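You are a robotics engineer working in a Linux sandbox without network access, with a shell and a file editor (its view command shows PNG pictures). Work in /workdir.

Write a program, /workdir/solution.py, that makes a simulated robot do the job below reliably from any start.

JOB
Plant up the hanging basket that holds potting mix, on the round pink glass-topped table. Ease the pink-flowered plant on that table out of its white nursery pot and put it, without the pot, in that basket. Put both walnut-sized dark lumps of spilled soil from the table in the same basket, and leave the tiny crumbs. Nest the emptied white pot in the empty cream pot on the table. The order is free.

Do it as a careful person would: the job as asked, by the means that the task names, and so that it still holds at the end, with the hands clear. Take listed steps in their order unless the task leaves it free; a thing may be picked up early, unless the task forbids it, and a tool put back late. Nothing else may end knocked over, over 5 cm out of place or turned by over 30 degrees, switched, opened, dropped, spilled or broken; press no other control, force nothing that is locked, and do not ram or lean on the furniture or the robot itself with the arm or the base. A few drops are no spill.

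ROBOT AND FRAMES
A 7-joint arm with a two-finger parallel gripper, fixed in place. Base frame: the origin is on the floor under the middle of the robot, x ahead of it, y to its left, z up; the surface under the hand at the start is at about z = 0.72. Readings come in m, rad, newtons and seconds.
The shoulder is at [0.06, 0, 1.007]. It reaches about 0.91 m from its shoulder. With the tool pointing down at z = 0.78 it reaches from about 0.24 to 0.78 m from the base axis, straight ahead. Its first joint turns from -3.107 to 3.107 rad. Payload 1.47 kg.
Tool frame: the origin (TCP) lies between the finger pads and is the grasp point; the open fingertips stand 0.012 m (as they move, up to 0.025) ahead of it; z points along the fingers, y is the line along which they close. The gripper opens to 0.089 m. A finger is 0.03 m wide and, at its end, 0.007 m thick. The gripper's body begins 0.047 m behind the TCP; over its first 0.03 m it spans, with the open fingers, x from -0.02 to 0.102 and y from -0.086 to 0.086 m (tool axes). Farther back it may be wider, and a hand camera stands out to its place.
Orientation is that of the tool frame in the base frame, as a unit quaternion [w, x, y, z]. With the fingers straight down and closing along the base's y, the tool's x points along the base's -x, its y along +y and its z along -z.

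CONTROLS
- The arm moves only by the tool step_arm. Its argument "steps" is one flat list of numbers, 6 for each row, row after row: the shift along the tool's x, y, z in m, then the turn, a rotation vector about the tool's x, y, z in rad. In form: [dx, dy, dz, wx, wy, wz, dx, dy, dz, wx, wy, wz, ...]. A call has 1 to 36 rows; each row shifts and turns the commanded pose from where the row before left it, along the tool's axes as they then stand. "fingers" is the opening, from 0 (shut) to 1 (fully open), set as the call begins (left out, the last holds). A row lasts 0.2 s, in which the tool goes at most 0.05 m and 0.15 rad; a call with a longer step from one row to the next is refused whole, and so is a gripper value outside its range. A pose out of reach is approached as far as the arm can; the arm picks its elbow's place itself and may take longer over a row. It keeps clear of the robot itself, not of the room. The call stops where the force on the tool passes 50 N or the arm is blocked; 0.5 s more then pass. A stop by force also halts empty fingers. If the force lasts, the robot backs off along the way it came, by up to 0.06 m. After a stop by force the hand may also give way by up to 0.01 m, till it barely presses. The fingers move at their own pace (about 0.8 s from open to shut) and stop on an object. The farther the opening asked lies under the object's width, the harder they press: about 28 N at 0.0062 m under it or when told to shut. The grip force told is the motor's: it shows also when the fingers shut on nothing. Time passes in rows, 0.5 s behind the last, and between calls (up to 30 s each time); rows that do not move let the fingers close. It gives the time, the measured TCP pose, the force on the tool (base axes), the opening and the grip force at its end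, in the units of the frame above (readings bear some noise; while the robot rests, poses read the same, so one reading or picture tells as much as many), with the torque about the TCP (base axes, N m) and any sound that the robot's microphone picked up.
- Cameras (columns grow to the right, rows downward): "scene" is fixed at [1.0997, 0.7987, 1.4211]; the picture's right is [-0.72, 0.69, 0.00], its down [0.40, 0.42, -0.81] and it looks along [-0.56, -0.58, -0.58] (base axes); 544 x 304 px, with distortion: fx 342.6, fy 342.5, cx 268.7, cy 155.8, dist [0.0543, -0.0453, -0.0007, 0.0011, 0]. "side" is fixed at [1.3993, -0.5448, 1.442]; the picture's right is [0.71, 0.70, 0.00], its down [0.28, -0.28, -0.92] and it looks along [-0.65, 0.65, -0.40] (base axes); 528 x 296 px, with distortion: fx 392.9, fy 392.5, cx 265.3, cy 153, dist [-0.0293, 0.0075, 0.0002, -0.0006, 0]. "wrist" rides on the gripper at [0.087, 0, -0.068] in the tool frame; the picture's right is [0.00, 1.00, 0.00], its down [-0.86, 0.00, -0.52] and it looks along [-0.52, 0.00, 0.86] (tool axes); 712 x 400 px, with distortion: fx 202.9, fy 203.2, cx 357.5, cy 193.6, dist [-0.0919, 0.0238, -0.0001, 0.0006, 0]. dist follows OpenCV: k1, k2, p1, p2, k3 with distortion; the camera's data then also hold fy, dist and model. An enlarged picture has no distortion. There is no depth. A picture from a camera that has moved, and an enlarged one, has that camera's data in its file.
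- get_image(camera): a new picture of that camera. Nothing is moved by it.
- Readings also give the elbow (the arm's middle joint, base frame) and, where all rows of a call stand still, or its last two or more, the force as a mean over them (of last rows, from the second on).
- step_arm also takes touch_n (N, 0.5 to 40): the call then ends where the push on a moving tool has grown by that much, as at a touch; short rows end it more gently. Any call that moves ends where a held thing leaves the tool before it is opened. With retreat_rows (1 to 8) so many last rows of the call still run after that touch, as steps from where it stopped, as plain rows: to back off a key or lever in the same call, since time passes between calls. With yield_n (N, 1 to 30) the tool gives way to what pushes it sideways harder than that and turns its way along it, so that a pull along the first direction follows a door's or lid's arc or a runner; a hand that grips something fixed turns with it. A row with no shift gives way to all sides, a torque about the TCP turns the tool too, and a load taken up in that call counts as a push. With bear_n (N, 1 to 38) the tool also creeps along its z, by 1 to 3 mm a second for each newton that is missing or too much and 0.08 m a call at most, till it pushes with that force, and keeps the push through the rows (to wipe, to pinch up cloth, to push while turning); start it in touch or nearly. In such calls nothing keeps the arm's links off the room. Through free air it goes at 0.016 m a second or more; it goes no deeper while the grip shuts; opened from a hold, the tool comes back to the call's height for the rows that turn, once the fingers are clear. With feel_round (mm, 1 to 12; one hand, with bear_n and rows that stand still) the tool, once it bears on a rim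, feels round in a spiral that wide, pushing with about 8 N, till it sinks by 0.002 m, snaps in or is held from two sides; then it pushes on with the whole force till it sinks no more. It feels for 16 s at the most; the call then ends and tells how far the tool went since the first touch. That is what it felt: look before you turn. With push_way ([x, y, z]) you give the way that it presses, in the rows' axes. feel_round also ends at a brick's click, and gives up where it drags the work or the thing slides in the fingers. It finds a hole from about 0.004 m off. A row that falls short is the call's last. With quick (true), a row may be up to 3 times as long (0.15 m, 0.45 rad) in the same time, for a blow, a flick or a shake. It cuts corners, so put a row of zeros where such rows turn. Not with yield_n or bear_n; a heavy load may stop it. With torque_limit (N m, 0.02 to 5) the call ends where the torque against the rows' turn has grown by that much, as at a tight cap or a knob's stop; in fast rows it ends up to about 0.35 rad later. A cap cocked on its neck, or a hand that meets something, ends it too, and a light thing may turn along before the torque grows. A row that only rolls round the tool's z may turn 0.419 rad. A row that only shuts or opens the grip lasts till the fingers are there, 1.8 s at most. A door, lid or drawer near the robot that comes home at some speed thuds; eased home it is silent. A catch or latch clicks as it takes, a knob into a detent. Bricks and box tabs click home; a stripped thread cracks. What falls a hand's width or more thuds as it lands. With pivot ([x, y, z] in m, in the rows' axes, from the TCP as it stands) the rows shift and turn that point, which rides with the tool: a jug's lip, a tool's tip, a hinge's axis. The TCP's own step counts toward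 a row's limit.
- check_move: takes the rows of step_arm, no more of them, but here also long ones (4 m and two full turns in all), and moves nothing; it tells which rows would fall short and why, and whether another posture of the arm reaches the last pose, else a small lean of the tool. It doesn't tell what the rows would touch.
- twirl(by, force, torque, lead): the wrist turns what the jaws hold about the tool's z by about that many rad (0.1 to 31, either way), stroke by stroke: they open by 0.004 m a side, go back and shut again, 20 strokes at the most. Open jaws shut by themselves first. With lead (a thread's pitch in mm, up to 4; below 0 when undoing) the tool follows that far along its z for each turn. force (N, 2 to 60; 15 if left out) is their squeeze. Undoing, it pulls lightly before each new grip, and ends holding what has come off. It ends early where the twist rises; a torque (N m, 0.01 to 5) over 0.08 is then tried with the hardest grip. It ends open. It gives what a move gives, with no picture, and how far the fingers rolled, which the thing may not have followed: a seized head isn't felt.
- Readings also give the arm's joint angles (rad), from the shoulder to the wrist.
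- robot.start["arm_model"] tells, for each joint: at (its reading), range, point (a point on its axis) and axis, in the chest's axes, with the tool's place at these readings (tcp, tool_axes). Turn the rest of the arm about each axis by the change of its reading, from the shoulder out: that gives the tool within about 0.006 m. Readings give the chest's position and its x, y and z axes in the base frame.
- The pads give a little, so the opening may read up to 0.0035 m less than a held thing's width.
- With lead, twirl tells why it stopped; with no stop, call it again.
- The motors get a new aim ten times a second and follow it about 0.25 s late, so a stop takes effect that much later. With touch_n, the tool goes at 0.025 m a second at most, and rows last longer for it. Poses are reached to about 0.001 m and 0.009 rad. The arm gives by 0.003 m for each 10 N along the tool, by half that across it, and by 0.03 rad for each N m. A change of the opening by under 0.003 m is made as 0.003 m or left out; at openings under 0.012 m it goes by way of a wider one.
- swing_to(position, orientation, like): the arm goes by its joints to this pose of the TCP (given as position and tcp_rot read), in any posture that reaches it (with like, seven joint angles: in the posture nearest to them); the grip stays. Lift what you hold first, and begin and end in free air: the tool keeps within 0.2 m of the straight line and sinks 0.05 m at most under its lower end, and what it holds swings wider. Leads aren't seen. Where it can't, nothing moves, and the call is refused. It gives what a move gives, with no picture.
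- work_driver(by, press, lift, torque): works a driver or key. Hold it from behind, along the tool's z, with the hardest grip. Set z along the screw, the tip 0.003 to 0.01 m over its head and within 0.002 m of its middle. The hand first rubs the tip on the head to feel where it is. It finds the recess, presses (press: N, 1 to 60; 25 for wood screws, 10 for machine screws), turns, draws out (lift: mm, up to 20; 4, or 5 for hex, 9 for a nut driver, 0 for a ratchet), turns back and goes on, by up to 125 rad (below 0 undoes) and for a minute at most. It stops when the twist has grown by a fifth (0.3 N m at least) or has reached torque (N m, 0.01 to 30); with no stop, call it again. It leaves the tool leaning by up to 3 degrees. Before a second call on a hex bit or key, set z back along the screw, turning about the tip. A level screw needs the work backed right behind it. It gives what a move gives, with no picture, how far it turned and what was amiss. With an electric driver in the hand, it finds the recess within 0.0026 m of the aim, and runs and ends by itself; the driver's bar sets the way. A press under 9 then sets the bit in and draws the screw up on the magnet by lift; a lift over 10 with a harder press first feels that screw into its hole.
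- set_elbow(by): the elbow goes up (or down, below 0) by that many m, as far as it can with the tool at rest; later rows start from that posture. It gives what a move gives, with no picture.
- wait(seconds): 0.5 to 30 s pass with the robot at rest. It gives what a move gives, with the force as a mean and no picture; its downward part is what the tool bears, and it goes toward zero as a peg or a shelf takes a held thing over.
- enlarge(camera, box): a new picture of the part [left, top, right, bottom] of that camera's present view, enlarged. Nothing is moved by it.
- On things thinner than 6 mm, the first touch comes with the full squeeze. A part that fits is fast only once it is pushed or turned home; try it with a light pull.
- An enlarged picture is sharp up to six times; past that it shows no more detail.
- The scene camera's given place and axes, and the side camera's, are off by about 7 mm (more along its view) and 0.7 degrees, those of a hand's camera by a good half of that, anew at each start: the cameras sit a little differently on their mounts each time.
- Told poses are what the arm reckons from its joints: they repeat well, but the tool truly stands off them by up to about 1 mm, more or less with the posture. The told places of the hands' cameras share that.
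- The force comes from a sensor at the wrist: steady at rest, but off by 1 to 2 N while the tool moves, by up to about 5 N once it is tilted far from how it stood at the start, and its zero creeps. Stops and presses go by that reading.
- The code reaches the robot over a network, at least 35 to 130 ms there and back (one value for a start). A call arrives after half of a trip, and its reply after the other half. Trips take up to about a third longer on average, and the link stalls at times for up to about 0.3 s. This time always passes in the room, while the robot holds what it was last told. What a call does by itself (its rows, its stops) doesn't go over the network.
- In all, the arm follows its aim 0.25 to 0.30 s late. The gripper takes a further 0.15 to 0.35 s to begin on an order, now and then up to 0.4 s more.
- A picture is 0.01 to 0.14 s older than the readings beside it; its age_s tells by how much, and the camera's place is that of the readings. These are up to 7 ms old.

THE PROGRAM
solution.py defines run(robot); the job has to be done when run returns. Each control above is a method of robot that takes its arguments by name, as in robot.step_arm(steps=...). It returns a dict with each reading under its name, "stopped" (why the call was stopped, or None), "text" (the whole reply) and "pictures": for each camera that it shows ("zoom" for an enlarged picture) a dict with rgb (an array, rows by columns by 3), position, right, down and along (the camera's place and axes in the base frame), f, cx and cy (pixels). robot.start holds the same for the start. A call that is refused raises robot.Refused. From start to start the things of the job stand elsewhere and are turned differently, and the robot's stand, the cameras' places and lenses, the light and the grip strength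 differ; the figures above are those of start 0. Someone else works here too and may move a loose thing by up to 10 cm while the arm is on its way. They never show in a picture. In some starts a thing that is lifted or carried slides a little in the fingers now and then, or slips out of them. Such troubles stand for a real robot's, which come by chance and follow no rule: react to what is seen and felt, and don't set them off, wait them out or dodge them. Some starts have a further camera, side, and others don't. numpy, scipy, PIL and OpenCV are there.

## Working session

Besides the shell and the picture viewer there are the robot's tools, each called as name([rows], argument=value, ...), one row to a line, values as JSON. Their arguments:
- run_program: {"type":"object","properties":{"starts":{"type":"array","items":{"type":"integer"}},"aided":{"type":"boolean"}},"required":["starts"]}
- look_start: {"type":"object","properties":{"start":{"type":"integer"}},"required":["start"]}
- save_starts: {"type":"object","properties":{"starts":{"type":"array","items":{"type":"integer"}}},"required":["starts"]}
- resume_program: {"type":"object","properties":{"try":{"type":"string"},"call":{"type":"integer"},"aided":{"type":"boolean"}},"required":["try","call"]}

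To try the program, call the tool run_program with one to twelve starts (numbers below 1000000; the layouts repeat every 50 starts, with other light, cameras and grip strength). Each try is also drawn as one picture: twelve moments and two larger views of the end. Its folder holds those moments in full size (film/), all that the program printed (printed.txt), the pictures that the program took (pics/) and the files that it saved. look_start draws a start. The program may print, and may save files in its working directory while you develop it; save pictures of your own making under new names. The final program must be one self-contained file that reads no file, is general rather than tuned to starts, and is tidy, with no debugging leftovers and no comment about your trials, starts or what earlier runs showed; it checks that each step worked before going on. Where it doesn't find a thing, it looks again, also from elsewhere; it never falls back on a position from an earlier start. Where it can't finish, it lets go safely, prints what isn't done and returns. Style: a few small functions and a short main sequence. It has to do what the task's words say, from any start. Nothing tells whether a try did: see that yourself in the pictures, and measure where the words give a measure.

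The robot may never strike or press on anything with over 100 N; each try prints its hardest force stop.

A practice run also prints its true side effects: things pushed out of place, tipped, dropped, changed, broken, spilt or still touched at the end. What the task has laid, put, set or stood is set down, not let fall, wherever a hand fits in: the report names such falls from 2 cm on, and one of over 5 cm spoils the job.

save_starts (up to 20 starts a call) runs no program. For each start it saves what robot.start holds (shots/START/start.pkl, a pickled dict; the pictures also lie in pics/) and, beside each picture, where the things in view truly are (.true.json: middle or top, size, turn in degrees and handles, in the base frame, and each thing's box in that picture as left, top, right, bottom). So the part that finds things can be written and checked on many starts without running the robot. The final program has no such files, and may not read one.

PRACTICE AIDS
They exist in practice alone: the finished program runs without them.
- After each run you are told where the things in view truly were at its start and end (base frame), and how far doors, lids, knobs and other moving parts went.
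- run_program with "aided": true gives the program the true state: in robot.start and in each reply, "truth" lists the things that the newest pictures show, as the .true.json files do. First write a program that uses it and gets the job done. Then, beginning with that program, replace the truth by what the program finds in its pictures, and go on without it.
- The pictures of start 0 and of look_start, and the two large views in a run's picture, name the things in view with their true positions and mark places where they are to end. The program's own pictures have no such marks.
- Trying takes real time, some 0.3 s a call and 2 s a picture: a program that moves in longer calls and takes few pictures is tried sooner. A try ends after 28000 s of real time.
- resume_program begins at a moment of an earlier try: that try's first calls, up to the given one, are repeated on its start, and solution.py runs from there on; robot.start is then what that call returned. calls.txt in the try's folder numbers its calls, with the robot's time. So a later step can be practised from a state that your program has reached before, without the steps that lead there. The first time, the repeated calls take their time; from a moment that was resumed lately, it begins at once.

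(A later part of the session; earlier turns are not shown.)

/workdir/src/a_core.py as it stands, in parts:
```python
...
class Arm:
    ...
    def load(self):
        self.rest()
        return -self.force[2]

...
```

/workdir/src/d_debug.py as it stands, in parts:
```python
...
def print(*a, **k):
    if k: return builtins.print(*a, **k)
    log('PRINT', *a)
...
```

```bash
cd /workdir && sed -n 1,340p src/c_task.py
```

```text
# ---------------------------------------------------------------- what is where

class Job:
    """The arm, and where the things were last seen. A thing's place is the middle of its foot."""

    def __init__(self, robot):
        self.robot, self.arm = robot, Arm(robot)
        self.table, _ = find_table([View(picture) for picture in robot.start["pictures"].values()])
        self.basket = self.ahead = self.lane = self.plant = self.branch = self.cream_home = self.fallen = None
        self.pots, self.clods, self.gathered, self.mounting, self.dip = {}, [], 0, np.zeros(3), BALL_DIP

    def spot(self, distance, angle):
        """A place on the table, by its distance from the middle and its angle from the basket."""
        return self.table + distance * heading(self.ahead + angle)

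    def hulls(self, *but):
        things = {"basket": [placed(1.03 * BASKET, self.basket)]}
        things.update({name: [placed(1.12 * POT, foot - 0.01 * UP)] for name, foot in self.pots.items()})
        if self.plant:
            things["plant"] = [placed(1.1 * BALL, *self.plant)]
        return [hull for name, hulls in things.items() if name not in but for hull in hulls]

    def obstacles(self, *but):
        rings = [(self.basket, *ring) for ring in ((0.165, 0.192, 0.13, 0.157), (0.14, 0.175, 0.09, 0.13), (0, 0.15, 0, 0.06))]
        rings += [(foot, 0, *ring) for name, foot in self.pots.items() if name not in but
                  for ring in ((0.046, 0, 0.07), (POT_RIM, 0.07, POT_HEIGHT + foot[2] - TABLE))]
        rings += [(clod, 0, 0.022, 0, 0.03) for clod in self.clods]
        if "plant" in but:
            return rings
        foot, axes = self.plant
        if axes[2, 2] < 0.8:
            return rings + [(foot + 0.17 * axes[:, 2], 0, 0.11, 0, 0.22), (foot + 0.055 * axes[:, 2], 0, 0.055, 0, 0.1)]
        return rings + [(foot, 0, radius, low + foot[2] - TABLE, high + foot[2] - TABLE)
                        for radius, low, high in ((0.085, 0.122, 0.25), (0.105, 0.135, 0.215), (0.125, 0.145, 0.18))]

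    def view(self):
        self.arm.rest()
        picture = self.robot.get_image(camera="wrist")["pictures"]["wrist"]
        hand = [placed(part, self.arm.p, self.arm.R) for part in hand_parts(self.arm.width)]
        return View(picture, self.arm.R, self.mounting).classify(self.table, hand)

    def close_view(self, view, place):
        column, row = np.clip(view.pixels(place), 36, np.array(view.size[::-1]) - 37).astype(int).tolist()
        reply = self.robot.enlarge(camera="wrist", box=[column - 36, row - 36, column + 36, row + 36])
        return View(reply["pictures"]["zoom"], self.arm.R, self.mounting)

    def sides(self, target):
        first = np.copysign(80, self.arm.joints[6])
        return azimuth_of(target) + np.array([first, -first, 180, 125, -125])

    def look(self, see, target, back, azimuths, count=2):
        """View the target from one side after another; tells whether `see` found what it looks for."""
        views = []
        for azimuth in azimuths:
            self.arm.travel(above(target - back * heading(azimuth)), tool(azimuth), OPEN)
            views.append(self.view())
            if len(views) >= count and see(views[-count:]):
                return True
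        return False

    def find(self, see, target, back=0.04, azimuths=None):
        if not self.look(see, target, back, self.sides(target) if azimuths is None else azimuths):
            raise Setback("it is not to be seen from any side")

    def see_table(self, views):
        self.table, ring = find_table(views)
        self.pots, self.plant = {}, None
        if ring < 0.1 or not self.see_basket(views):
            return False
        self.ahead = azimuth_of(self.basket - self.table)
        return self.see_potted(views) and self.see_pot(views, "cream", self.table, GLASS)

    def see_mounting(self, views):
        """Find the camera's offset on the hand that makes all the views agree on the cream pot's place."""
        feet, shares = zip(*(find_upright(Evidence([view], "pot", self.hulls("cream")), POT, self.pots["cream"], 0.12)
                             for view in views))
        equations = np.vstack([np.c_[np.eye(2), -view.hand[:2, :2]] for view in views])
        solution, misfit = np.linalg.lstsq(equations, np.array(feet)[:, :2].ravel(), rcond=None)[:2]
        if min(shares) < 0.25 or misfit[0] > 0.007 ** 2:
            return False
        self.mounting[:2] += solution[2:]
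        return True

    def see_basket(self, views):
        foot, share = find_upright(Evidence(views, "basket"), BASKET, self.table, 0.26)
        if share < 0.12 or apart(foot, self.table) > GLASS:
            return False
        self.basket, self.lane = foot, azimuth_of(foot) + 28
        return True

    def see_potted(self, views):
        foot, share = find_upright(Evidence(views, "leaves", self.hulls("white", "plant")), LEAVES, self.table, GLASS)
        if share < 0.25:
            return False
        if not self.see_pot(views, "white", foot, 0.03, 0.025):
            self.pots["white"] = foot
        self.plant = (self.pots["white"], np.eye(3))
        return True

    def see_pot(self, views, name, near, radius, least=0.25):
        others = self.hulls(name, *(["plant"] if self.plant and apart(self.plant[0], near) < 0.04 else []))
        shape = np.r_[POT, POT - (near[2] - TABLE) * UP]
        foot, share = find_upright(Evidence(views, "pot", others), shape, near, radius, near[2])
        if share > least:
            self.pots[name] = foot
        return share > least

    def see_clods(self, views):
        self.see_basket(views)
        self.see_potted(views)
        self.see_pot(views, "cream", self.pots["cream"], 0.12)
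        self.clods = find_clods(Evidence(views, "clod", self.hulls()), self.table)
        return bool(self.clods)

    def see_ball(self, views):
        foot, axes, share = find_lying(Evidence(views, "ball", self.hulls("plant")), BALL, LYING, self.table, GLASS)
        leafy = Evidence(views, "leaves").share(placed(LEAVES, foot, axes))
        if share < 0.25 or leafy < 0.15 or apart(foot, self.table) > TABLE_RIM + 0.03:
            return False
        self.plant = (foot, axes)
        self.branch = find_branch(views, foot, axes)
        return True

    def see_pots(self, views):
        """Find both empty pots; the white one may have fallen over."""
        self.see_basket(views)
        if not self.see_pot(views, "cream", self.pots["cream"], 0.12):
            return False
        evidence, near = Evidence(views, "pot", self.hulls("white")), self.pots["white"]
        foot, share = find_upright(evidence, POT, near, 0.2)
        *fallen, lying_share = find_lying(evidence, POT, POT_LYING, near, 0.2, range(0, 360, 45))
        self.fallen = fallen if evidence.score(placed(POT, *fallen)) > evidence.score(placed(POT, foot)) else None
        if (lying_share if self.fallen else share) < 0.25:
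            return False
        self.pots["white"] = foot
        return True

    def see_planted(self, views):
        foot, share = find_upright(Evidence(views, "leaves"), LEAVES, self.basket, 0.25, TABLE + 0.06)
        return share > 0.2 and apart(foot, self.basket) < BASKET_RIM + 0.06


def stand_clear(job):
    """Set down whatever is held, let go of it, and draw the hand back."""
    arm = job.arm
    if arm.holds():
        with suppress(Setback):
            arm.lower(TABLE + 0.025, 2.5)
        arm.grip(arm.width + 0.015)
    if arm.p[2] < TRAVEL - 0.05:
        with suppress(Setback):
            arm.go(arm.p - 0.14 * arm.R[:, 2], step=0.012)


def survey(job):
    job.find(job.see_table, job.table, 0.15)
    job.look(job.see_mounting, job.pots["cream"], 0.04, job.sides(job.pots["cream"]), 3)
    job.find(job.see_table, job.table, 0.15)
    return True


# ---------------------------------------------------------------- the lumps of soil

def measure_clod(job, clod):
    """A lump's place, the narrow and long widths of its firm core, and the azimuth of its length."""
    def merit(camera):
        sight = np.linspace(clod, camera, 12)[1:]
        return min(least_gap(sight, 0, job.obstacles()), 0.04) - 0.1 * apart(camera, clod)

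    camera = max((at_height(place, TRAVEL + 0.07) for place in places_around(clod, 0.15, 0.03)), key=merit)
    azimuth = next(side for side in job.sides(clod) if (clod - camera) @ heading(side) > -0.035)
    job.arm.travel(above(camera + 0.087 * heading(azimuth)), tool(azimuth), OPEN)
    view = job.view()
    seen = [c for c in find_clods(Evidence([view], "clod", job.hulls()), job.table) if apart(c, clod) < 0.02]
    clod = (clod + seen[0]) / 2 if seen else clod
    widths, length = clod_outline(job.close_view(view, clod), clod)
    return clod, np.interp(widths, (0.0335, 0.04, 0.0485, 0.0535), (0.0265, 0.0372, 0.039, 0.046)), length


def grasp_clod(job, clod):
    """Take a lump across its narrow way if the hand has room for that, or else across its length."""
    arm = job.arm
    clod, widths, length = measure_clod(job, clod)

    def way(quarter, askew, pitch, straight):
        reach = 0.024 * np.cos(np.radians(pitch)) + 0.013 * np.sin(np.radians(abs(pitch)))
        place, azimuth = at_height(clod, TABLE + 0.003 + reach), length + 90 * quarter + askew
        poses = [drawn_back(place, tool(azimuth, pitch), distance, straight) for distance in (0.2, 0.11, 0.06, 0.03, 0)]
        poses.insert(0, (above(poses[0][0]), tool(azimuth)))
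        return 18 * (quarter % 2) + askew / 5 + abs(pitch) / 6 - 5 * straight, poses

    ways = [way(*choice) for choice in product(range(4), (5, 15, 25, 35), range(-56, 49, 8), (0.03, 0.11, 0.2))]
    poses = best_way(arm, ways, 0.06, job.obstacles(), 0.01)
    place, R = poses[-1]
    arm.travel(*poses[0], 0.062)
    arm.follow(poses[1:4])
    if Evidence([job.view()], "clod", job.hulls()).share(placed(CLOD, clod)) < -0.2:
        failure = "the lump is no longer there"
    elif arm.follow(poses[4:], step=0.005, touch_n=3) and arm.p[2] > place[2] + 0.005:
        failure = "something is under the fingers"
    elif close_on_clod(arm, widths[int(abs(R[:, 1] @ heading(length)) > 0.7)]):
        return
    else:
        failure = "missed the lump"
    arm.grip(0.055)
    arm.follow([pose for pose in poses[::-1] if pose[0][2] > arm.p[2] + 0.005])
    raise Setback(failure)


def close_on_clod(arm, width):
    """Jaws that stop just short of their aim jolt a lump apart, so the aim lies well under its width."""
    arm.grip(width + 0.007)
    opening = width - 0.0052
    while opening > 0.015:
        arm.grip(opening)
        short = arm.width - opening
        if short > 0.002 and arm.squeeze > 3:
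            return True
        opening -= 0.0032 if arm.squeeze > 0.9 else 0.0045
    return False


def carry_clod(job, angle):
    """Carry the lump low to the basket, in one sweep over its rim, and down onto the mix."""
    arm, place = job.arm, job.basket + 0.092 * heading(job.lane + angle)
    start, R, azimuth = arm.p + 0.006 * UP, arm.R, azimuth_of(-arm.R[:, 0])

    def way_over(straight, share, gate, z, slant, by):
        back = start - straight * R[:, 2]
        low, gate = at_height(back, max(back[2], TABLE + 0.06)), at_height(job.spot(*gate), z)
        near = low + share * at_height(job.spot(0.12, 222) - low, 0)
        top = at_height(near + slant * (gate - near), z)
        poses = [(p, R) for p in (start, back, low, near, top)] + [(gate, tool(azimuth + by))]
        return 20 * straight - 3 * share + 40 * z + 10 * apart(gate, job.table) - slant + abs(by) / 30, poses

    def way_in(azimuth, lean):
        R = turn(heading(azimuth_of(place) - 90), lean) @ tool(azimuth)
        poses = [over[-1]] + [(at_height(place, z), R) for z in (0.92, 0.88, 0.825)]
        return lean / 10 + np.linalg.norm(rotation_vector(over[-1][1].T @ R)) / 2, poses

    choices = product((0.024, 0.11, 0.2), (0, 0.3, 0.6, 1), ((0.05, 240), (0.12, 260)), (0.925, 1.01),
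                      (0, 0.5), (0, 45, -45))
    over = best_way(arm, [way_over(*choice) for choice in choices], 0.04, job.obstacles(), 0.012, True)
    choices = product(range(0, 360, 15), range(0, 33, 8))
    down = best_way(arm, [way_in(*choice) for choice in choices], 0.055, job.obstacles(), 0.008, True)
    low = sum(p[2] < TABLE + 0.07 for p, _ in over)
    arm.follow(over[:low], step=0.015)
    arm.follow(over[low:] + down[1:-1], step=0.04, sweep=0.14)
    if not arm.holds():
        raise Slip("the fingers are empty")
    for _ in range(2):
        arm.lower(0.8, 1.2)
        arm.rest(1)
    arm.grip(arm.width + 0.01)
    arm.go(*down[1])


def gather_clod(job):
    sides = job.sides(job.table)
    if not job.look(job.see_clods, job.table, 0.15, sides if job.gathered < 2 else sides[:2]):
        return job.gathered >= 2
    clearest = job.clods[:max(1, 2 - job.gathered)]
    grasp_clod(job, job.clods.pop(np.argmax([apart(clod, job.pots["white"]) for clod in clearest])))
    try:
        carry_clod(job, 98 + 36 * (job.gathered % 2))
    except Slip:
        if apart(job.arm.p, job.basket) > 0.16:
            raise
    job.gathered += 1
    return False


# ---------------------------------------------------------------- unpotting

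def side_grasp(forward, up, dip, roll, azimuth=0):
    """A grasp from the side, as the place and frame of the tool in the thing's own axes."""
    return forward * heading(azimuth) + up * UP, tool(azimuth, 90 - dip, roll)


def held(place, axes, grasp, point=(0, 0)):
    """The tool pose that brings a point (forward, up) of a held thing with these axes to a place."""
    offset, frame = grasp
    return place + axes @ (offset - [point[0], 0, point[1]]), axes @ frame


def slew_to_reach(arm, pose_at, most):
    """By how much the hand's heading has to be turned to the right for a pose to be in easy reach."""
    return next((slew for slew in range(0, most, 5) if arm.kinematics.at_ease(*pose_at(slew))), most)


def grasp_potted(job):
    """Come in under the leaves, rolled so that the camera passes them, and take the pot's sides."""
    arm = job.arm
    slew = slew_to_reach(arm, lambda by: held(job.pots["white"], np.eye(3),
                                              side_grasp(-0.15, 0.068, 17, 230, job.ahead + 74.6 - by)), 25)
    azimuth = job.ahead + 74.6 - slew

    def pose(back, rise, dip, roll=0):
        return job.pots["white"] - back * heading(azimuth) + (0.038 + rise) * UP, tool(azimuth, 90 - dip, 180 + roll)

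    def see_again(within):
        before = job.pots["white"]
        if not job.see_pot([job.view()], "white", before, 0.02, 0.2) or apart(before, job.pots["white"]) > within:
            arm.follow([pose(0.15, 0.03, 17, 50), pose(0.19, 0.12, 35, 25)], step=0.02)
            raise Setback("the plant is no longer there")

    arm.travel(*pose(0.19, 0.29, 90), 0)
    arm.follow([pose(0.19, 0.12, 35, 25), pose(0.15, 0.03, 17, 50)])
    see_again(0.03)
    arm.follow([pose(0.15, 0.03, 17, 50), pose(0.075, 0.005, 17, 50), pose(0.075, 0, 12)], step=0.02, sweep=0.08)
    see_again(0.012)
    arm.grip(OPEN)
    arm.go(*pose(0.03, 0, 12), step=0.004)
    lift_pot(arm, *pose(-0.01, 0, 12))
    return POUR_SIDE - slew


def lift_pot(arm, place, R):
    """Creep forward till the pot sits deep between the fingers, take it, and lift it off the table."""
    arm.go(place, R, step=0.0012)
    arm.grip(0.078)
    if not arm.holds():
        raise Setback("missed the pot")
    arm.go(arm.p + 0.02 * UP, step=0.01)


def carry_pot(arm, place, R):
    """A pot that slid in the fingers meets the table early; it is pressed upright and taken anew."""
    forward = unit(at_height(R[:, 2], 0))
    for _ in range(3):
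        arm.go(place, R, step=0.02, sweep=0.08)
        if not arm.lower(place[2] - 0.011, 3):
            return
        arm.go(arm.p - 0.036 * forward - 0.012 * UP, step=0.0015, bear_n=10, push_way=(-R[2]).tolist())
        arm.grip(OPEN)
        arm.go(at_height(arm.p, TABLE + 0.038), tool(azimuth_of(forward), 78, 180), step=0.003)
        lift_pot(arm, arm.p + 0.012 * forward, arm.R)
```

```bash
cd /workdir && sed -n 340,660p src/c_task.py; cat src/d_debug.py
```

```text
def pour(job, hand, steeper):
    """Tip the pot till the leaves lie on the table, and draw it back off the root ball."""
    arm = job.arm
    grasp = side_grasp(-0.006, 0.036, 7.5, 180, hand)
    spot, azimuth = job.spot(0.267, 178.5), job.ahead + 9.6

    def tipped(s):
        return held(spot + 0.02 * UP, leaning(azimuth + 30 * (1 - s), 5 + 53 * s), grasp, (POT_FOOT, 0))

    carry_pot(arm, *tipped(0))
    arm.follow([tipped(s) for s in np.linspace(0, 1, 9)])
    for along, rise, tilt in POUR:
        mouth = spot + along * heading(azimuth) + rise * UP
        arm.go(*held(mouth, leaning(azimuth, tilt + steeper), grasp, (POT_RIM, POT_HEIGHT)), step=0.004, sweep=0.04)
        if arm.squeeze < 7 and arm.aim > 0.07:
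            arm.grip(arm.aim - 0.0032)
    arm.go(*held(job.spot(*STAND) + 0.15 * heading(azimuth + 170) + 0.07 * UP,
                 leaning(azimuth + 10, 55) @ turn(UP, 0.7 * hand), side_grasp(-0.008, 0.04, 8, 180)))


def stand_heading(job):
    def pose_at(slew):
        return held(job.spot(*STAND), np.eye(3), side_grasp(-0.1, 0.032, 18, 180, job.ahead + 44.6 - slew))

    return job.ahead + 44.6 - slew_to_reach(job.arm, pose_at, 40)


def right_pot(job):
    """Bring the pot upright, just over a free place beside the plant."""
    grasp = side_grasp(-0.008, 0.04, 8, 180)
    spot, azimuth = job.spot(*STAND), stand_heading(job)
    job.arm.follow([held(spot - 0.03 * heading(azimuth) + 0.03 * UP, leaning(azimuth, 4), grasp),
                    held(spot + 0.02 * UP, leaning(azimuth, 4), grasp)])


def stand_pot(job):
    arm, azimuth = job.arm, stand_heading(job)
    if arm.lower(arm.p[2] - 0.035, 2) and arm.p[2] > TABLE + 0.046:
        arm.lower(TABLE + 0.04, 10)
    arm.grip(OPEN)
    start, R, u = arm.p, tool(azimuth, 72, 180), heading(azimuth)
    job.pots["white"] = job.spot(*STAND)
    arm.go(start - 0.008 * u - 0.008 * UP, R, step=0.004)
    arm.go(start - 0.09 * u - 0.008 * UP, R, step=0.008)
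    arm.go(start - 0.12 * u + 0.2 * UP, tool(azimuth, 30, 180))


def pick_up_fallen(job):
    """Straddle the narrow end of the fallen pot, take it farther up, and stand it again."""
    arm, azimuth = job.arm, stand_heading(job)
    poses = [held(*job.fallen, side_grasp(forward, up, 8, 180))
             for forward, up in ((-0.16, 0.003), (-0.06, 0.003), (-0.008, 0.003), (-0.008, 0.04))]
    arm.travel(*poses[0], OPEN)
    arm.go(*poses[1])
    if arm.go(*poses[2], step=0.005, touch_n=3):
        raise Setback("the fingers met the pot")
    arm.go(*poses[3], step=0.004)
    arm.grip(0.079)
    if not arm.holds():
        raise Setback("missed the fallen pot")
    arm.go(at_height(arm.p, 0.97), step=0.02)
    arm.go(at_height(job.spot(*STAND) - 0.06 * heading(azimuth), 0.97), tool(azimuth, 0, 180))
    arm.go(arm.p - 0.06 * UP, tool(azimuth, 70, 180))
    right_pot(job)
    stand_pot(job)


def unpot(job):
    if job.plant[1][2, 2] < 0.8 and job.look(job.see_ball, job.plant[0], 0.08, job.sides(job.plant[0])[:2]):
        return True
    job.find(job.see_potted, job.table, 0.15)
    hand = grasp_potted(job)
    full = job.arm.load()
    job.plant = (job.spot(0.237, 177) + 0.03 * UP, leaning(job.ahead, LYING))
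    for steeper in (0, 6, 12):
        pour(job, hand, steeper)
        right_pot(job)
        emptied = full - job.arm.load() > 1.7
        if emptied:
            break
    stand_pot(job)
    return emptied


# ---------------------------------------------------------------- moving empty pots

def rim_pose(foot, side, flip, rise):
    """The pinch on the wall of a pot at the given side, the pads parallel to the wall."""
    R = turn(heading(side + 90), 7) @ tool(side + 90 * flip)
    return foot + (POT_RIM - 0.0025) * heading(side) + (POT_HEIGHT - 0.002 + rise) * UP, R


def pinch_pot(job, name, target, lift, turns):
    """Pinch a pot's rim at a side where the hand has room all the way to the target."""
    arm, foot = job.arm, job.pots[name]

    def way(side, flip, other):
        poses = [rim_pose(foot, side, flip, rise) for rise in (0.16, 0.025, 0, lift + target[2] - foot[2])]
        poses += [rim_pose(target, other, flip, rise) for rise in (lift, 0)]
        return abs(other - side) / 30 + abs(wrapped(other - azimuth_of(-target))) / 60, poses

    ways = [way(side, flip, side + by) for side in range(0, 360, 15) for flip in (1, -1) for by in turns]
    poses = best_way(arm, ways, 0.03, job.obstacles("white", "cream"), 0.025)
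    arm.travel(*poses[0], 0.032)
    arm.go(*poses[1])
    if not job.see_pot([job.view()], name, foot, 0.02, 0.15) or apart(foot, job.pots[name]) > 0.015:
        raise Setback("the pot is no longer there")
    if arm.go(*poses[2], step=0.005, touch_n=4):
        raise Setback("the fingers met the rim")
    arm.grip(0.012)
    arm.grip(0)
    if not arm.holds():
        arm.grip(0.03)
        raise Setback("missed the rim")
    return poses[3:]


def release_pot(job, name, foot):
    job.arm.grip(0.02)
    job.arm.go(job.arm.p - 0.1 * job.arm.R[:, 2])
    job.pots[name] = foot


def shift_pot(job, name, target):
    """Move a pot, or two nested ones, just over the table without turning it."""
    arm = job.arm
    *poses, (home, _) = pinch_pot(job, name, target, 0.006, (0,))
    arm.follow(poses, step=0.012)
    arm.lower(home[2] - 0.008, 2)
    release_pot(job, name, target)


def make_room(job):
    """Move the cream pot aside if it stands where the plant is to be tipped out."""
    cream = job.pots["cream"]
    job.find(lambda views: job.see_pot(views, "cream", cream, 0.2), cream)
    cream = job.pots["cream"]
    if apart(cream, job.spot(*STAND)) > 0.125 and apart(cream, job.spot(0.1, 180)) > 0.17:
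        return True
    if job.cream_home is None:
        job.cream_home = cream
    shift_pot(job, "cream", job.spot(0.22, 251))
    return False


def put_back(job):
    if job.cream_home is None:
        return True
    job.find(lambda views: job.see_pot(views, "white", job.pots["white"], 0.12), job.pots["white"])
    if apart(job.pots["white"], job.cream_home) < 0.02:
        return True
    shift_pot(job, "white", job.cream_home + NESTED * UP)
    return False


def nest(job):
    arm = job.arm
    job.find(job.see_pots, (job.pots["white"] + job.pots["cream"]) / 2)
    if job.fallen:
        pick_up_fallen(job)
        return False
    foot, target = job.pots["white"], job.pots["cream"] + NESTED * UP
    lifted, over, (home, R) = pinch_pot(job, "white", target, 0.105, (0, 30, -30, 60, -60))
    arm.go(*lifted, step=0.025)
    arm.go(*over, step=0.025, sweep=0.1)
    if not arm.go(home + 0.04 * UP, R, step=0.015, touch_n=3):
        arm.lower(home[2] - 0.025, 3)
    if not arm.holds():
        raise Slip("the fingers are empty")
    if abs(arm.p[2] - home[2]) > 0.012:
        arm.follow([over, lifted], step=0.025, sweep=0.1)
        arm.lower(TABLE + 0.1, 2)
        release_pot(job, "white", foot)
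        raise Setback("the pot did not sink into the other")
    release_pot(job, "white", target)
    del job.pots["cream"]
    return True


# ---------------------------------------------------------------- planting

def grasp_ball(job):
    """Slide the open fingers along the lying root ball from its foot, leaning off the trailing branch."""
    arm, (foot, axes) = job.arm, job.plant
    hover, *poses = [held(foot, axes @ turn(UP, np.sign(job.branch) * np.clip(68 - abs(job.branch), 0, lean)),
                          side_grasp(forward, up, dip, 0))
                     for forward, up, dip, lean in ((-0.11, 0.01, 13, 38), (-0.045, 0.012, 13, 38), (-0.005, 0.025, 13, 38),
                                                    (-0.004, 0.045, 14, 42), (-0.004, BALL_GRIP, BALL_DIP, 47))]
    if clearance([hover] + poses, OPEN, job.obstacles("plant")) < -0.01:
        raise Setback("there is no room for the hand")
    arm.travel(*hover, OPEN)
    evidence = Evidence([job.view()], "ball", job.hulls("plant"))
    seen, _, share = find_lying(evidence, BALL, LYING, foot + BALL_HEIGHT / 2 * axes[:, 2], 0, [azimuth_of(axes[:, 2])])
    if share < 0.4 or apart(seen, foot) > 0.015:
        raise Setback("the plant is no longer there")
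    if arm.follow(poses, step=0.005, touch_n=6) and arm.off(poses[-1]) > 0.018:
        raise Setback("something is in the hand's way")
    for width in np.arange(0.0798, 0.06, -0.0032):
        arm.grip(width)
        if arm.squeeze > 13:
            return
    raise Setback("missed the root ball")


def measure_dip(taken, now, place, R):
    """The fingers' dip to the root ball, from how its specks have moved since it was taken at the pose."""
    def specks(view, up, dip, twist):
        offset, frame = side_grasp(-0.004, up, dip, 0)
        skin = taken.sample(view.colours[0], place + (BALL_SIDE @ turn(UP, twist) - offset) @ frame @ R.T)
        return unit((skin - cv2.GaussianBlur(skin, (0, 0), 4)).ravel())

    pattern = specks(taken, BALL_GRIP, BALL_DIP, 0)
    guesses = product(np.arange(0.062, 0.095, 0.003), range(-6, 22, 3), range(-12, 13, 4))
    hold = climb(lambda hold: specks(now, *hold) @ pattern, guesses, (0.001, 1, 2))
    log('SEE hold', hold, '%.2f' % (specks(now, *hold) @ pattern))
    return hold[1] if specks(now, *hold) @ pattern > 0.4 else BALL_DIP - 5


def planting_pose(job, reach, z, left=7):
    """The hand holding the plant beyond the basket's middle, leaning it outward and towards its branch."""
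    forward = heading(job.lane)
    axes = turn(forward, -left * np.sign(job.branch)) @ leaning(job.lane, max(9, 19 - job.dip))
    place, R = held(job.basket + reach * forward, axes, side_grasp(-0.004, BALL_GRIP, job.dip, 0))
    return at_height(place, z), R


def carry_plant(job):
    """Right the plant and carry it over the rim of the basket."""
    arm, (_, axes), taken = job.arm, job.plant, job.view()
    start, R, hinge = arm.p, arm.R, unit(np.cross(axes[:, 2], UP))
    back = -0.05 * heading(azimuth_of(axes[:, 2]))
    job.dip = BALL_DIP - 3
    over, level = planting_pose(job, 0.117, 0.97, 0)
    try:
        arm.follow([(start + 0.1 * s * UP + min(4 * s, 1) * back, turn(hinge, s * LYING) @ R)
                    for s in np.linspace(0, 0.95, 16)[1:]])
        arm.follow([(at_height(job.spot(0.12, 195), over[2]), level), (over, level)], step=0.025)
        job.dip = measure_dip(taken, job.view(), start, R)
        arm.go(*planting_pose(job, 0.117, 0.915), step=0.012, sweep=0.06)
    finally:
        job.plant = (at_height(arm.p, TABLE), axes)


def bed_in(job):
    """Rock the root ball down into the mix, drawing it back as its foot slides down the slope."""
    arm, reach = job.arm, 0.117
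    load = arm.load()
    arm.lower(0.864, 2.5)
    z = arm.p[2]
    for _ in range(9):
        if z > 0.863 and load + arm.force[2] < 11:
            z, reach = z - 0.005, reach - 0.002
        p, R = planting_pose(job, reach, z)
        arm.follow([(p, R @ turn(UP, roll)) for roll in (4, -4, 4, -4, 0)], sweep=0.07)


def leave_plant(job):
    """Open the fingers, turn them off the branch, and back out from under the leaves."""
    arm = job.arm
    arm.grip(OPEN)
    start, R = arm.p, arm.R
    away = 14 - slew_to_reach(arm, lambda by: (start, turn(UP, 14 - by) @ R), 10) if job.branch > 0 else 0
    with suppress(Setback):
        arm.go(start + 0.004 * UP, turn(UP, away) @ R, sweep=0.06)
    arm.follow([(start - back * heading(job.lane + away) + rise * UP, tool(job.lane + away, 90 - dip))
                for back, rise, dip in EXIT], step=0.007, sweep=0.05)


def find_plant(job):
    """View the lying plant from behind its foot, where the leaves hide neither ball nor branch."""
    for _ in range(2):
        foot, axes = job.plant
        job.find(job.see_ball, foot, 0.08, azimuth_of(axes[:, 2]) + np.array([50, -50, 180, 110, -110]))
        if apart(foot, job.plant[0]) < 0.04 and axes[:, 2] @ job.plant[1][:, 2] > 0.95:
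            break


def plant_up(job):
    if apart(job.plant[0], job.basket) < BASKET_RIM and job.look(job.see_planted, job.basket, 0.1, job.sides(job.basket)):
        return True
    find_plant(job)
    grasp_ball(job)
    carry_plant(job)
    try:
        bed_in(job)
    except Setback as why:
        print("bed_in:", why)
    leave_plant(job)
    return False


# ---------------------------------------------------------------- the job

def persist(job, step, tries):
    """Run a step till it reports that it is done."""
    for _ in range(tries):
        try:
            if step(job):
                return True
        except Setback as why:
            print(f"{step.__name__}: {why}")
            stand_clear(job)
    return False


def main(robot):
    job = Job(robot)
    found = persist(job, survey, 3)
    gathered = found and persist(job, gather_clod, 10)
    bare = found and persist(job, make_room, 4) and persist(job, unpot, 3)
    nested = bare and persist(job, nest, 5)
    planted = bare and persist(job, plant_up, 5)
    tidy = not nested or persist(job, put_back, 4)
    for done, part in ((gathered, "both lumps of soil in the basket"), (planted, "the plant in the basket"),
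                       (nested, "the white pot in the cream pot"), (tidy, "the cream pot back in its place")):
        if not done:
            print("not done:", part)


LOG = open('log.txt', 'w')
np.set_printoptions(precision=3, suppress=True, linewidth=200)
def log(*a): print(*a, file=LOG, flush=True)
SHORT = {'pink calibrachoa plant': 'pl', 'pink calibrachoa nursery pot': 'pot', 'spare nursery pot': 'cr', 'planted hanging basket': 'bk', 'soil clod': 'cl', 'plant food jar': 'jar', 'plant label': 'lab'}
KEYS = {'stopped', 'text', 'time_s', 'position', 'tcp_rot', 'ft_force', 'wrist_torque', 'grip_width', 'finger_force', 'joint angles', 'elbow', 'chest position', 'chest axes', 'pictures', 'arm_model', 'truth', 'taken'}
class Spy:
    def __init__(s, robot):
        s.robot = robot; s.start = dict(robot.start); s.start.setdefault('arm_model', None); s.last = robot.start; s.Refused = robot.Refused; s.seen = {}; s.n = 0
    def __getattr__(s, name):
        def call(**k):
            r = s.last = getattr(s.robot, name)(**k); s.n += 1; ch = []
            for t in r.get('truth', []):
                if t['name'] in SHORT:
                    key = SHORT[t['name']] + ('%d' % (t['size'][0] * 1000) if t['name'] == 'soil clod' else '')
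                    v = np.r_[t['centre'], t['tilt'] / 1000, t['yaw'] / 3000]
                    if key not in s.seen or np.abs(v - s.seen[key]).max() > 0.0025:
                        s.seen[key] = v; ch.append('%s(%d %d %d t%d y%d)' % (key, *np.round(v[:3] * 1000), t['tilt'], t['yaw']))
            sh = [t for t in r.get('truth', []) if t['name'] == 'pink calibrachoa shoots']
            bent = sorted(int(t['now']) for t in sh if abs(t['now']) > 11)
            if bent: ch.append('sh%s' % bent)
            ch += ['%s=%s' % (k, str(r[k])[:60]) for k in r if k not in KEYS and not k.startswith('joints allow') and 'times' not in k and k != 'mean force' and not k.startswith('stopped')]
            if 'position' in r:
                log(s.n, '(%d %d %d)' % tuple(np.round(np.array(r['position']) * 1000)), 'F%.0f,%.0f,%.0f' % tuple(r['ft_force']), 'w%.1f/%.0f' % (r['grip_width'] * 1000, r['finger_force']), 'j %.1f %.1f %.1f' % tuple(np.array(r['joint angles'])[[0, 2, 6]]), (r['stopped'] or '')[8:44], *[r[k] for k in r if 'sound' in k], *ch)
            elif ch: log(s.n, name, *ch)
            return r
        return call
import pickle, sys, builtins
TRUE = {}
def true_ball(T):
    pl = [t for t in T if t['name'] == 'pink calibrachoa plant']; sh = [t for t in T if t['name'] == 'pink calibrachoa shoots']
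    if not pl or len(sh) < 4: return None
    c = np.array(pl[0]['centre']); ax = [np.array(t['axis']) for t in sh]
    A = unit(max((np.cross(x, y) for x in ax for y in ax), key=np.linalg.norm)); A *= np.sign(A @ (np.array(sh[0]['pivot']) - c))
    t = min(sh, key=lambda t: (np.array(t['centre']) - c) @ A); d = np.array(t['pivot']) - c
    e = unit(np.cross(t['axis'], A)); br = turn(A, 20) @ (e * np.sign(e @ d)); top = unit(UP - A * A[2] + 1e-9)
    return c, A, np.degrees(np.arctan2(br @ np.cross(top, A), br @ top))
def mm(v): return '(%s)' % ' '.join('%.0f' % (x * 1000) for x in v)
def instrument():
    view = Job.view
    def view2(job):
        v = view(job); r = job.robot.last; job.count = getattr(job, 'count', 0) + 1; T = r.get('truth', [])
        for n in {t['name'] for t in T}: TRUE[n] = [t for t in T if t['name'] == n]
        if true_ball(T): TRUE['ball'] = true_ball(T)
        who = sys._getframe(1).f_code.co_name
        if who == 'carry_plant' and true_ball(T):
            c, A, b = true_ball(T); A_ = job.arm.R.T @ A; log('SEE truehold h%.0f dip %.1f side %.1f' % (1000 * ((job.arm.p - c) @ A + 0.0525), np.degrees(np.arctan2(-A_[2], -A_[0])), np.degrees(A_[1])))
        if who == 'look': who = getattr(sys._getframe(1).f_locals['see'], '__name__', 'x').strip('<>')
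        pickle.dump(dict(tag=who, pic=r['pictures']['wrist'], truth=T, p=job.arm.p, R=job.arm.R, width=job.arm.width, mounting=job.mounting.copy(), table=job.table, basket=job.basket, pots=dict(job.pots), plant=job.plant), open('snap%02d_%s.pkl' % (job.count, who), 'wb'))
        return v
    Job.view = view2
    def err(name, p): return mm(min((p[:2] - t['centre'][:2] for t in TRUE[name]), key=np.linalg.norm)) if name in TRUE else mm(p)
    POTS = dict(white='pink calibrachoa nursery pot', cream='spare nursery pot')
    shares = []
    for fn in ('find_upright', 'find_lying', 'find_table'):
        def wrap(f):
            def g(*a, **k):
                r = f(*a, **k); shares.append('%.2f' % r[-1]); return r
            return g
        globals()[fn] = wrap(globals()[fn])
    def told(name, text):
        f = getattr(Job, name)
        def g(job, *a, **k):
            r = f(job, *a, **k)
            try: t = text(job, *a)
            except Exception as e: t = ''
            log('SEE', name[4:], 'ok' if r else 'NO', t, *shares); shares.clear(); return r
        g.__name__ = name; setattr(Job, name, g)
    told('see_table', lambda j, v: 'T' + mm(j.table[:2]) + ' B' + err('planted hanging basket', j.basket) + ' ahead %.0f' % j.ahead)
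    told('see_mounting', lambda j, v: mm(j.mounting[:2]))
    told('see_pot', lambda j, v, n, *a: n + err(POTS[n], j.pots[n]))
    told('see_clods', lambda j, v: ' '.join(err('soil clod', c) for c in j.clods))
    def ball(j, v):
        f, ax = j.plant
        if 'ball' not in TRUE: return mm(f) + ' az %.0f branch %.0f' % (azimuth_of(ax[:, 2]), j.branch)
        c, A, b = TRUE['ball']; t = mm(f + 0.0525 * ax[:, 2] - c) + ' daz %.0f tilt %.0f branch %.0f/%.0f' % (wrapped(azimuth_of(ax[:, 2]) - azimuth_of(A)), np.degrees(np.arccos(A[2])), j.branch, b)
        return t
    told('see_pots', lambda j, v: ('FALLEN ' if j.fallen else '') + err(POTS['white'], j.pots['white']))
    told('see_ball', ball); told('see_planted', lambda j, v: '')
    for fn in PHASES:
        def wrap(f, fn=fn):
            def g(*a, **k):
                log('PHASE', fn); return f(*a, **k)
            g.__name__ = fn; return g
        if fn in globals(): globals()[fn] = wrap(globals()[fn])
    cw = clod_outline
    def cw2(v, c):
        e, a = cw(v, c); t = min(TRUE.get('soil clod', [dict(centre=c, yaw=0, size=[0], tilt=0)]), key=lambda t: apart(t['centre'], c))
        pickle.dump(dict(zoom=SPY.last['pictures']['zoom'], clod=c, truth=t), open('zoom%03d.pkl' % SPY.n, 'wb'))
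        log('SEE cl%.0f %.0fx%.0f a%.0f%s' % (t['size'][0] * 1000, *(1000 * e), wrapped(2 * (a - t['yaw'])) / 2, ' t%d' % t['tilt'] if t['tilt'] > 9 else '')); return e, a
    globals()['clod_outline'] = cw2
    bw = best_way
    def bw2(arm, ways, width, obstacles, *a):
        poses = bw(arm, ways, width, obstacles, *a); g = clearance(poses, width, obstacles)
        log('SEE' if g < 0.005 else 'way', 'gap %.0f' % (g * 1000), sys._getframe(1).f_code.co_name); return poses
    globals()['best_way'] = bw2
    grip = Arm.grip
    def grip2(arm, w):
        grip(arm, w); who = sys._getframe(1).f_code.co_name
        if who in ('close_on_clod', 'grasp_ball') and (arm.squeeze > 0.7 or SPY.last['stopped']): log('SEE g%.1f:%.1f/%.0f%s' % (w * 1000, arm.width * 1000, arm.squeeze, 'L' if SPY.last['stopped'] else ''))
    Arm.grip = grip2
PHASES = ('grasp_clod', 'carry_clod', 'grasp_potted', 'pour', 'stand_pot', 'right_pot', 'pinch_pot', 'grasp_ball', 'carry_plant', 'bed_in', 'leave_plant', 'stand_clear', 'pick_up_fallen')
def print(*a, **k):
    if k: return builtins.print(*a, **k)
    log('PRINT', *a)
def run(robot):
    global NO
    NO = STARTS.get((round(robot.start['position'][0], 3), round(robot.start['position'][1], 3)))
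    log('START', NO, list(robot.start['pictures'])); instrument()
    global SPY; SPY = Spy(robot)
    try: globals().get('probe', main)(SPY)
    except Exception as e:
        import traceback; log('EXC', traceback.format_exc()[-700:]); builtins.print('EXC', repr(e)[:90])
    if 'ball' in TRUE: log('END tilt %.0f' % np.degrees(np.arccos(TRUE['ball'][1][2])), np.round(TRUE['ball'][1], 2))
STARTS= {(0.338, 0.413): 0, (0.377, 0.272): 1, (0.359, -0.105): 2, (0.373, 0.01): 3, (0.213, 0.411): 4, (0.387, 0.055): 5, (0.391, -0.043): 6, (0.364, 0.018): 7, (0.366, 0.139): 8, (0.294, 0.126): 9, (0.291, 0.36): 10, (0.336, 0.415): 11, (0.44, 0.185): 12, (0.335, 0.143): 13, (0.417, 0.25): 14, (0.354, -0.101): 15, (0.39, -0.028): 16, (0.38, -0.043): 17, (0.361, 0.152): 18, (0.383, -0.08): 19, (0.397, 0.253): 20, (0.303, 0.103): 21, (0.381, 0.075): 22, (0.313, 0.215): 23, (0.185, 0.307): 24, (0.374, 0.273): 25, (0.394, 0.033): 26, (0.346, 0.406): 27, (0.251, 0.441): 28, (0.388, 0.005): 29, (0.368, 0.31): 30, (0.188, 0.413): 31, (0.352, 0.267): 32, (0.377, 0.105): 33, (0.377, 0.378): 34, (0.383, -0.083): 35, (0.216, 0.423): 36, (0.12, 0.447): 37, (0.384, 0.079): 38, (0.372, 0.121): 39, (0.22, 0.411): 40, (0.474, 0.246): 41, (0.249, 0.333): 42, (0.438, 0.176): 43, (0.344, 0.246): 44, (0.356, 0.398): 45, (0.409, 0.051): 46, (0.383, -0.021): 47, (0.36, 0.155): 48, (0.372, 0.275): 49}
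ST0={'arm_model': {'at': [0.97564, 0.08762, 0.00279, 1.50901, -0.00105, 1.54601, -2.16386], 'range': [[-3.05433, 3.05433], [-2.02458, 2.05949], [-3.05433, 3.05433], [-0.05236, 3.15905], [-3.05433, 3.05433], [-1.65806, 3.10669], [-3.05433, 3.05433]], 'point': [[0.06, 0.0, 0.0], [0.06, 0.0, 0.0], [0.0744, 0.0212, 0.2919], [0.1036, 0.0646, 0.2873], [0.2959, 0.3503, 0.3559], [0.2959, 0.3503, 0.3559], [0.3383, 0.4132, 0.2589]], 'axis': [[0.0, 0.0, 1.0], [-0.8281, 0.5606, 0.0], [0.049, 0.0724, 0.9962], [-0.8296, 0.5583, 0.0002], [0.5582, 0.8293, -0.0258], [-0.8296, 0.5583, -0.0008], [0.0002, -0.0012, -1.0]], 'slides': [False, False, False, False, False, False, False], 'tcp': [0.3383, 0.413, 0.1091], 'tool_axes': [[-1.0, -0.0006, -0.0002], [-0.0006, 1.0, -0.0012], [0.0002, -0.0012, -1.0]]}, 'chest position': [-0.0001, -0.0, 1.0069], 'position': [0.3382, 0.4131, 1.116], 'tcp_rot': [0.0, -0.001, 1.0, -0.001]}

_K = Kinematics
def Kinematics(start): return _K(start if start['time_s'] == 0 else ST0)
```

```bash
cd /workdir && cat f.sh sum.sh; ls runs | tail -12; . ./f.sh; f 118_start64 "PHASE grasp_ball" "PHASE stand_clear" 14 200; echo; f 118_start63 "PHASE grasp_ball" "PHASE carry_plant" 14 200
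```

```text
f () { sed -n "/$2/,/$3/p" runs/$1/log.txt | grep -v "^SEE \(pot\|clods\)\|^[0-9]* get_image$" | sed 's/ in row [0-9]*: the force on the tool cha.\?/ TOUCH/; s/ in row \([0-9]*\): the held thing left the t[o]*/ LEFT\1/; s/ j -\?[0-9.]* -\?[0-9.]* -\?[0-9.]*//' | cut -c1-${5:-120} | head -${4:-40}; }
#!/bin/bash
# sum.sh RUNPREFIX : one block per start
for d in $(ls -dv /workdir/runs/$1*); do echo -n "${d##*_start}: "; grep -h "^\(${2:-SEE\|PRINT\|EXC\|END}\)" $d/log.txt | grep -v "^SEE \(pot ok\|table ok\|clods\)" | sed 's/^SEE //; s/ ok / /; s/^pot //; s/^PRINT [a-z_]*: /!/' | cut -c1-110 | paste -sd'|' ; done
114_start60
115_start53
116_start53
117_start58
118_start61
118_start62
118_start63
118_start64
118_start65
118_start66
118_start67
118_start68
PHASE grasp_ball
188 (388 124 1070) F0,-1,-1 w88.8/0 
189 (388 124 837) F1,-0,-1 w88.8/0 
190 (388 124 838) F0,-0,-0 w88.8/0 
192 (392 207 768) F0,-1,-1 w88.8/0 TOUCH
PRINT plant_up: something is in the hand's way
PHASE stand_clear
PHASE grasp_ball
203 (387 124 1070) F0,-1,-1 w88.8/0 
204 (388 122 837) F0,-0,-0 w88.8/0 
205 (388 122 837) F0,-1,-1 w88.8/0 
207 (393 211 768) F0,-1,-1 w88.8/0 TOUCH
PRINT plant_up: something is in the hand's way
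PHASE stand_clear

PHASE grasp_ball
179 (401 41 1070) F-0,-0,0 w88.8/0 
180 (402 42 837) F-0,-0,0 w88.8/0 
181 (402 42 837) F-0,-0,0 w88.8/0 
183 (409 126 769) F0,-1,-0 w88.8/0 TOUCH
PRINT plant_up: something is in the hand's way
PHASE stand_clear
184 (459 49 876) F-0,-0,0 w88.8/0 
185 (459 48 1070) F0,0,0 w88.8/0 
186 (374 28 1070) F-0,-0,0 w88.8/0 
187 (374 28 1070) F0,0,-0 w88.8/0 
188 (374 28 1070) F0,0,-0 w88.8/0 
190 (313 133 1070) F-0,-0,0 w88.8/0 
191 (313 133 1070) F0,0,0 w88.8/0 
```

```bash
cd /workdir && python3 -c "
import json
d=json.load(open('shots/0/pics/000_scene.true.json'))
for t in (d if isinstance(d,list) else d.get('things',d)): print({k:v for k,v in t.items() if k!='box'})
" | cut -c1-260; cat tools.py | head -60; cat vt.py
```

```text
{'name': 'pink calibrachoa plant', 'centre': [0.413, 0.158, 0.776], 'size': [0.091, 0.091, 0.105], 'yaw': -45.0, 'tilt': 0, 'foot_top_z': [0.724, 0.829]}
{'name': 'planted hanging basket', 'centre': [0.679, 0.379, 0.798], 'size': [0.382, 0.372, 0.155], 'yaw': -35.0, 'tilt': 0, 'foot_top_z': [0.72, 0.875]}
{'name': 'soil clod', 'centre': [0.441, -0.01, 0.736], 'size': [0.049, 0.04, 0.032], 'yaw': 29.0, 'tilt': 0, 'foot_top_z': [0.72, 0.752]}
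{'name': 'soil clod', 'centre': [0.57, 0.038, 0.732], 'size': [0.041, 0.039, 0.025], 'yaw': -29.0, 'tilt': 0, 'foot_top_z': [0.72, 0.745]}
{'name': 'pink calibrachoa nursery pot', 'centre': [0.413, 0.158, 0.781], 'size': [0.107, 0.107, 0.122], 'yaw': -165.0, 'tilt': 0, 'foot_top_z': [0.72, 0.842]}
{'name': 'spare nursery pot', 'centre': [0.707, 0.057, 0.781], 'size': [0.107, 0.107, 0.122], 'yaw': -45.0, 'tilt': 0, 'foot_top_z': [0.72, 0.842]}
{'name': 'plant label', 'centre': [0.417, 0.374, 0.89], 'size': [0.036, 0.001, 0.135], 'yaw': 51.0, 'tilt': 90, 'foot_top_z': [0.889, 0.89]}
{'name': 'plant food jar lid', 'centre': [0.395, 0.393, 0.88], 'size': [0.086, 0.086, 0.019], 'yaw': -39.0, 'tilt': 0, 'foot_top_z': [0.87, 0.889]}
{'name': 'pink calibrachoa shoots', 'centre': [0.412, 0.221, 0.901], 'moves': 'turns', 'axis': [-1.0, 0.0, 0.0], 'pivot': [0.413, 0.168, 0.829], 'now': 0.2, 'shut_open': [0.0, -50.0]}
{'name': 'plant food jar', 'centre': [0.395, 0.393, 0.803], 'size': [0.089, 0.089, 0.166], 'yaw': -39.0, 'tilt': 0, 'foot_top_z': [0.72, 0.886]}
{'name': 'pink calibrachoa shoots', 'centre': [0.343, 0.167, 0.874], 'moves': 'turns', 'axis': [0.0, -1.0, 0.0], 'pivot': [0.403, 0.158, 0.829], 'now': 0.2, 'shut_open': [0.0, -50.0]}
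{'name': 'pink calibrachoa shoots', 'centre': [0.473, 0.154, 0.904], 'moves': 'turns', 'axis': [0.0, 1.0, 0.0], 'pivot': [0.423, 0.158, 0.829], 'now': 0.1, 'shut_open': [0.0, -50.0]}
{'name': 'pink calibrachoa shoots', 'centre': [0.419, 0.096, 0.896], 'moves': 'turns', 'axis': [1.0, 0.0, 0.0], 'pivot': [0.413, 0.148, 0.829], 'now': 0.1, 'shut_open': [0.0, -50.0]}
{'name': 'basket hanger hook', 'centre': [0.481, 0.474, 0.723], 'size': [0.045, 0.076, 0.008], 'yaw': 15.0, 'tilt': 0, 'foot_top_z': [0.719, 0.727]}
import json,pickle,glob,numpy as np,cv2
from PIL import Image
def truth(s):
    out={}
    for f in sorted(glob.glob(f'/workdir/shots/{s}/pics/*.true.json')):
        for t in json.load(open(f))['things']:
            out[(t['name'],tuple(t['centre']))]=t
    return list(out.values())
def start(s): return pickle.load(open(f'/workdir/shots/{s}/start.pkl','rb'))
def sheet(ims,cols,path,scale=1):
    h=max(i.shape[0] for i in ims); w=max(i.shape[1] for i in ims)
    rows=(len(ims)+cols-1)//cols
    S=np.zeros((rows*h,cols*w,3),np.uint8)
    for k,i in enumerate(ims):
        S[k//cols*h:k//cols*h+i.shape[0],k%cols*w:k%cols*w+i.shape[1]]=i
    if scale!=1: S=cv2.resize(S,None,fx=scale,fy=scale,interpolation=cv2.INTER_CUBIC if scale>1 else cv2.INTER_AREA)
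    Image.fromarray(S).save(path)
def snaps(run,tag='*'):
    return [pickle.load(open(f,'rb')) for f in sorted(glob.glob(f'/workdir/runs/{run}/snap*_{tag}.pkl'))]
from tools import *
import time
exec(open('/workdir/src/a_core.py').read()+open('/workdir/src/b_view.py').read())
np.set_printoptions(precision=3,suppress=True,linewidth=200)
def tr(T,n): return [np.array(t['centre']) for t in T if t['name']==n]
def layout(n):
    T=truth(n); P=at_height(tr(T,'pink calibrachoa nursery pot')[0],TABLE); B=at_height(tr(T,'planted hanging basket')[0],TABLE)
    return dict(P=P,B=B,T=P+0.1795*heading(azimuth_of(B-P)-10.7),C=at_height(tr(T,'spare nursery pot')[0],TABLE),clods=tr(T,'soil clod'))
def mk(s,T): return View(s['pic'],s['R'],s.get('mounting',np.zeros(3))).classify(T,[placed(h,s['p'],s['R']) for h in hand_parts(s['width'])])
def paint(m): return np.dstack([np.clip(-m,0,1)*160,np.clip(m,0,1)*255,0*m]).astype(np.uint8)
def draw(im,v,pts,c=(255,255,0)):
    h=cv2.convexHull(np.round(v.pixels(pts)*16).astype(np.int32)); cv2.polylines(im,[h],True,c,1,cv2.LINE_AA,4); return im
def layout(n):
    T=truth(n); P=at_height(tr(T,'pink calibrachoa nursery pot')[0],TABLE); B=at_height(tr(T,'planted hanging basket')[0],TABLE)
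    return dict(P=P,B=B,T=P+0.1825*heading(azimuth_of(B-P)-14.75),C=at_height(tr(T,'spare nursery pot')[0],TABLE),clods=tr(T,'soil clod'))
def ball_truth(TT):
    c=tr(TT,'pink calibrachoa plant')[0]; sh=[t for t in TT if t['name']=='pink calibrachoa shoots']; ax=[np.array(t['axis']) for t in sh]
    A=unit(max((np.cross(x,y) for x in ax for y in ax),key=np.linalg.norm)); A*=np.sign(A@(np.array(sh[0]['pivot'])-c))
    t=min(sh,key=lambda t:(np.array(t['centre'])-c)@A); d=np.array(t['pivot'])-c
    e=unit(np.cross(t['axis'],A)); br=turn(A,20)@(e*np.sign(e@d)); top=unit(UP-A*A[2])
    return c-0.0525*A,leaning(azimuth_of(A),np.degrees(np.arccos(A[2]))),np.degrees(np.arctan2(br@np.cross(top,A),br@top)),br
```

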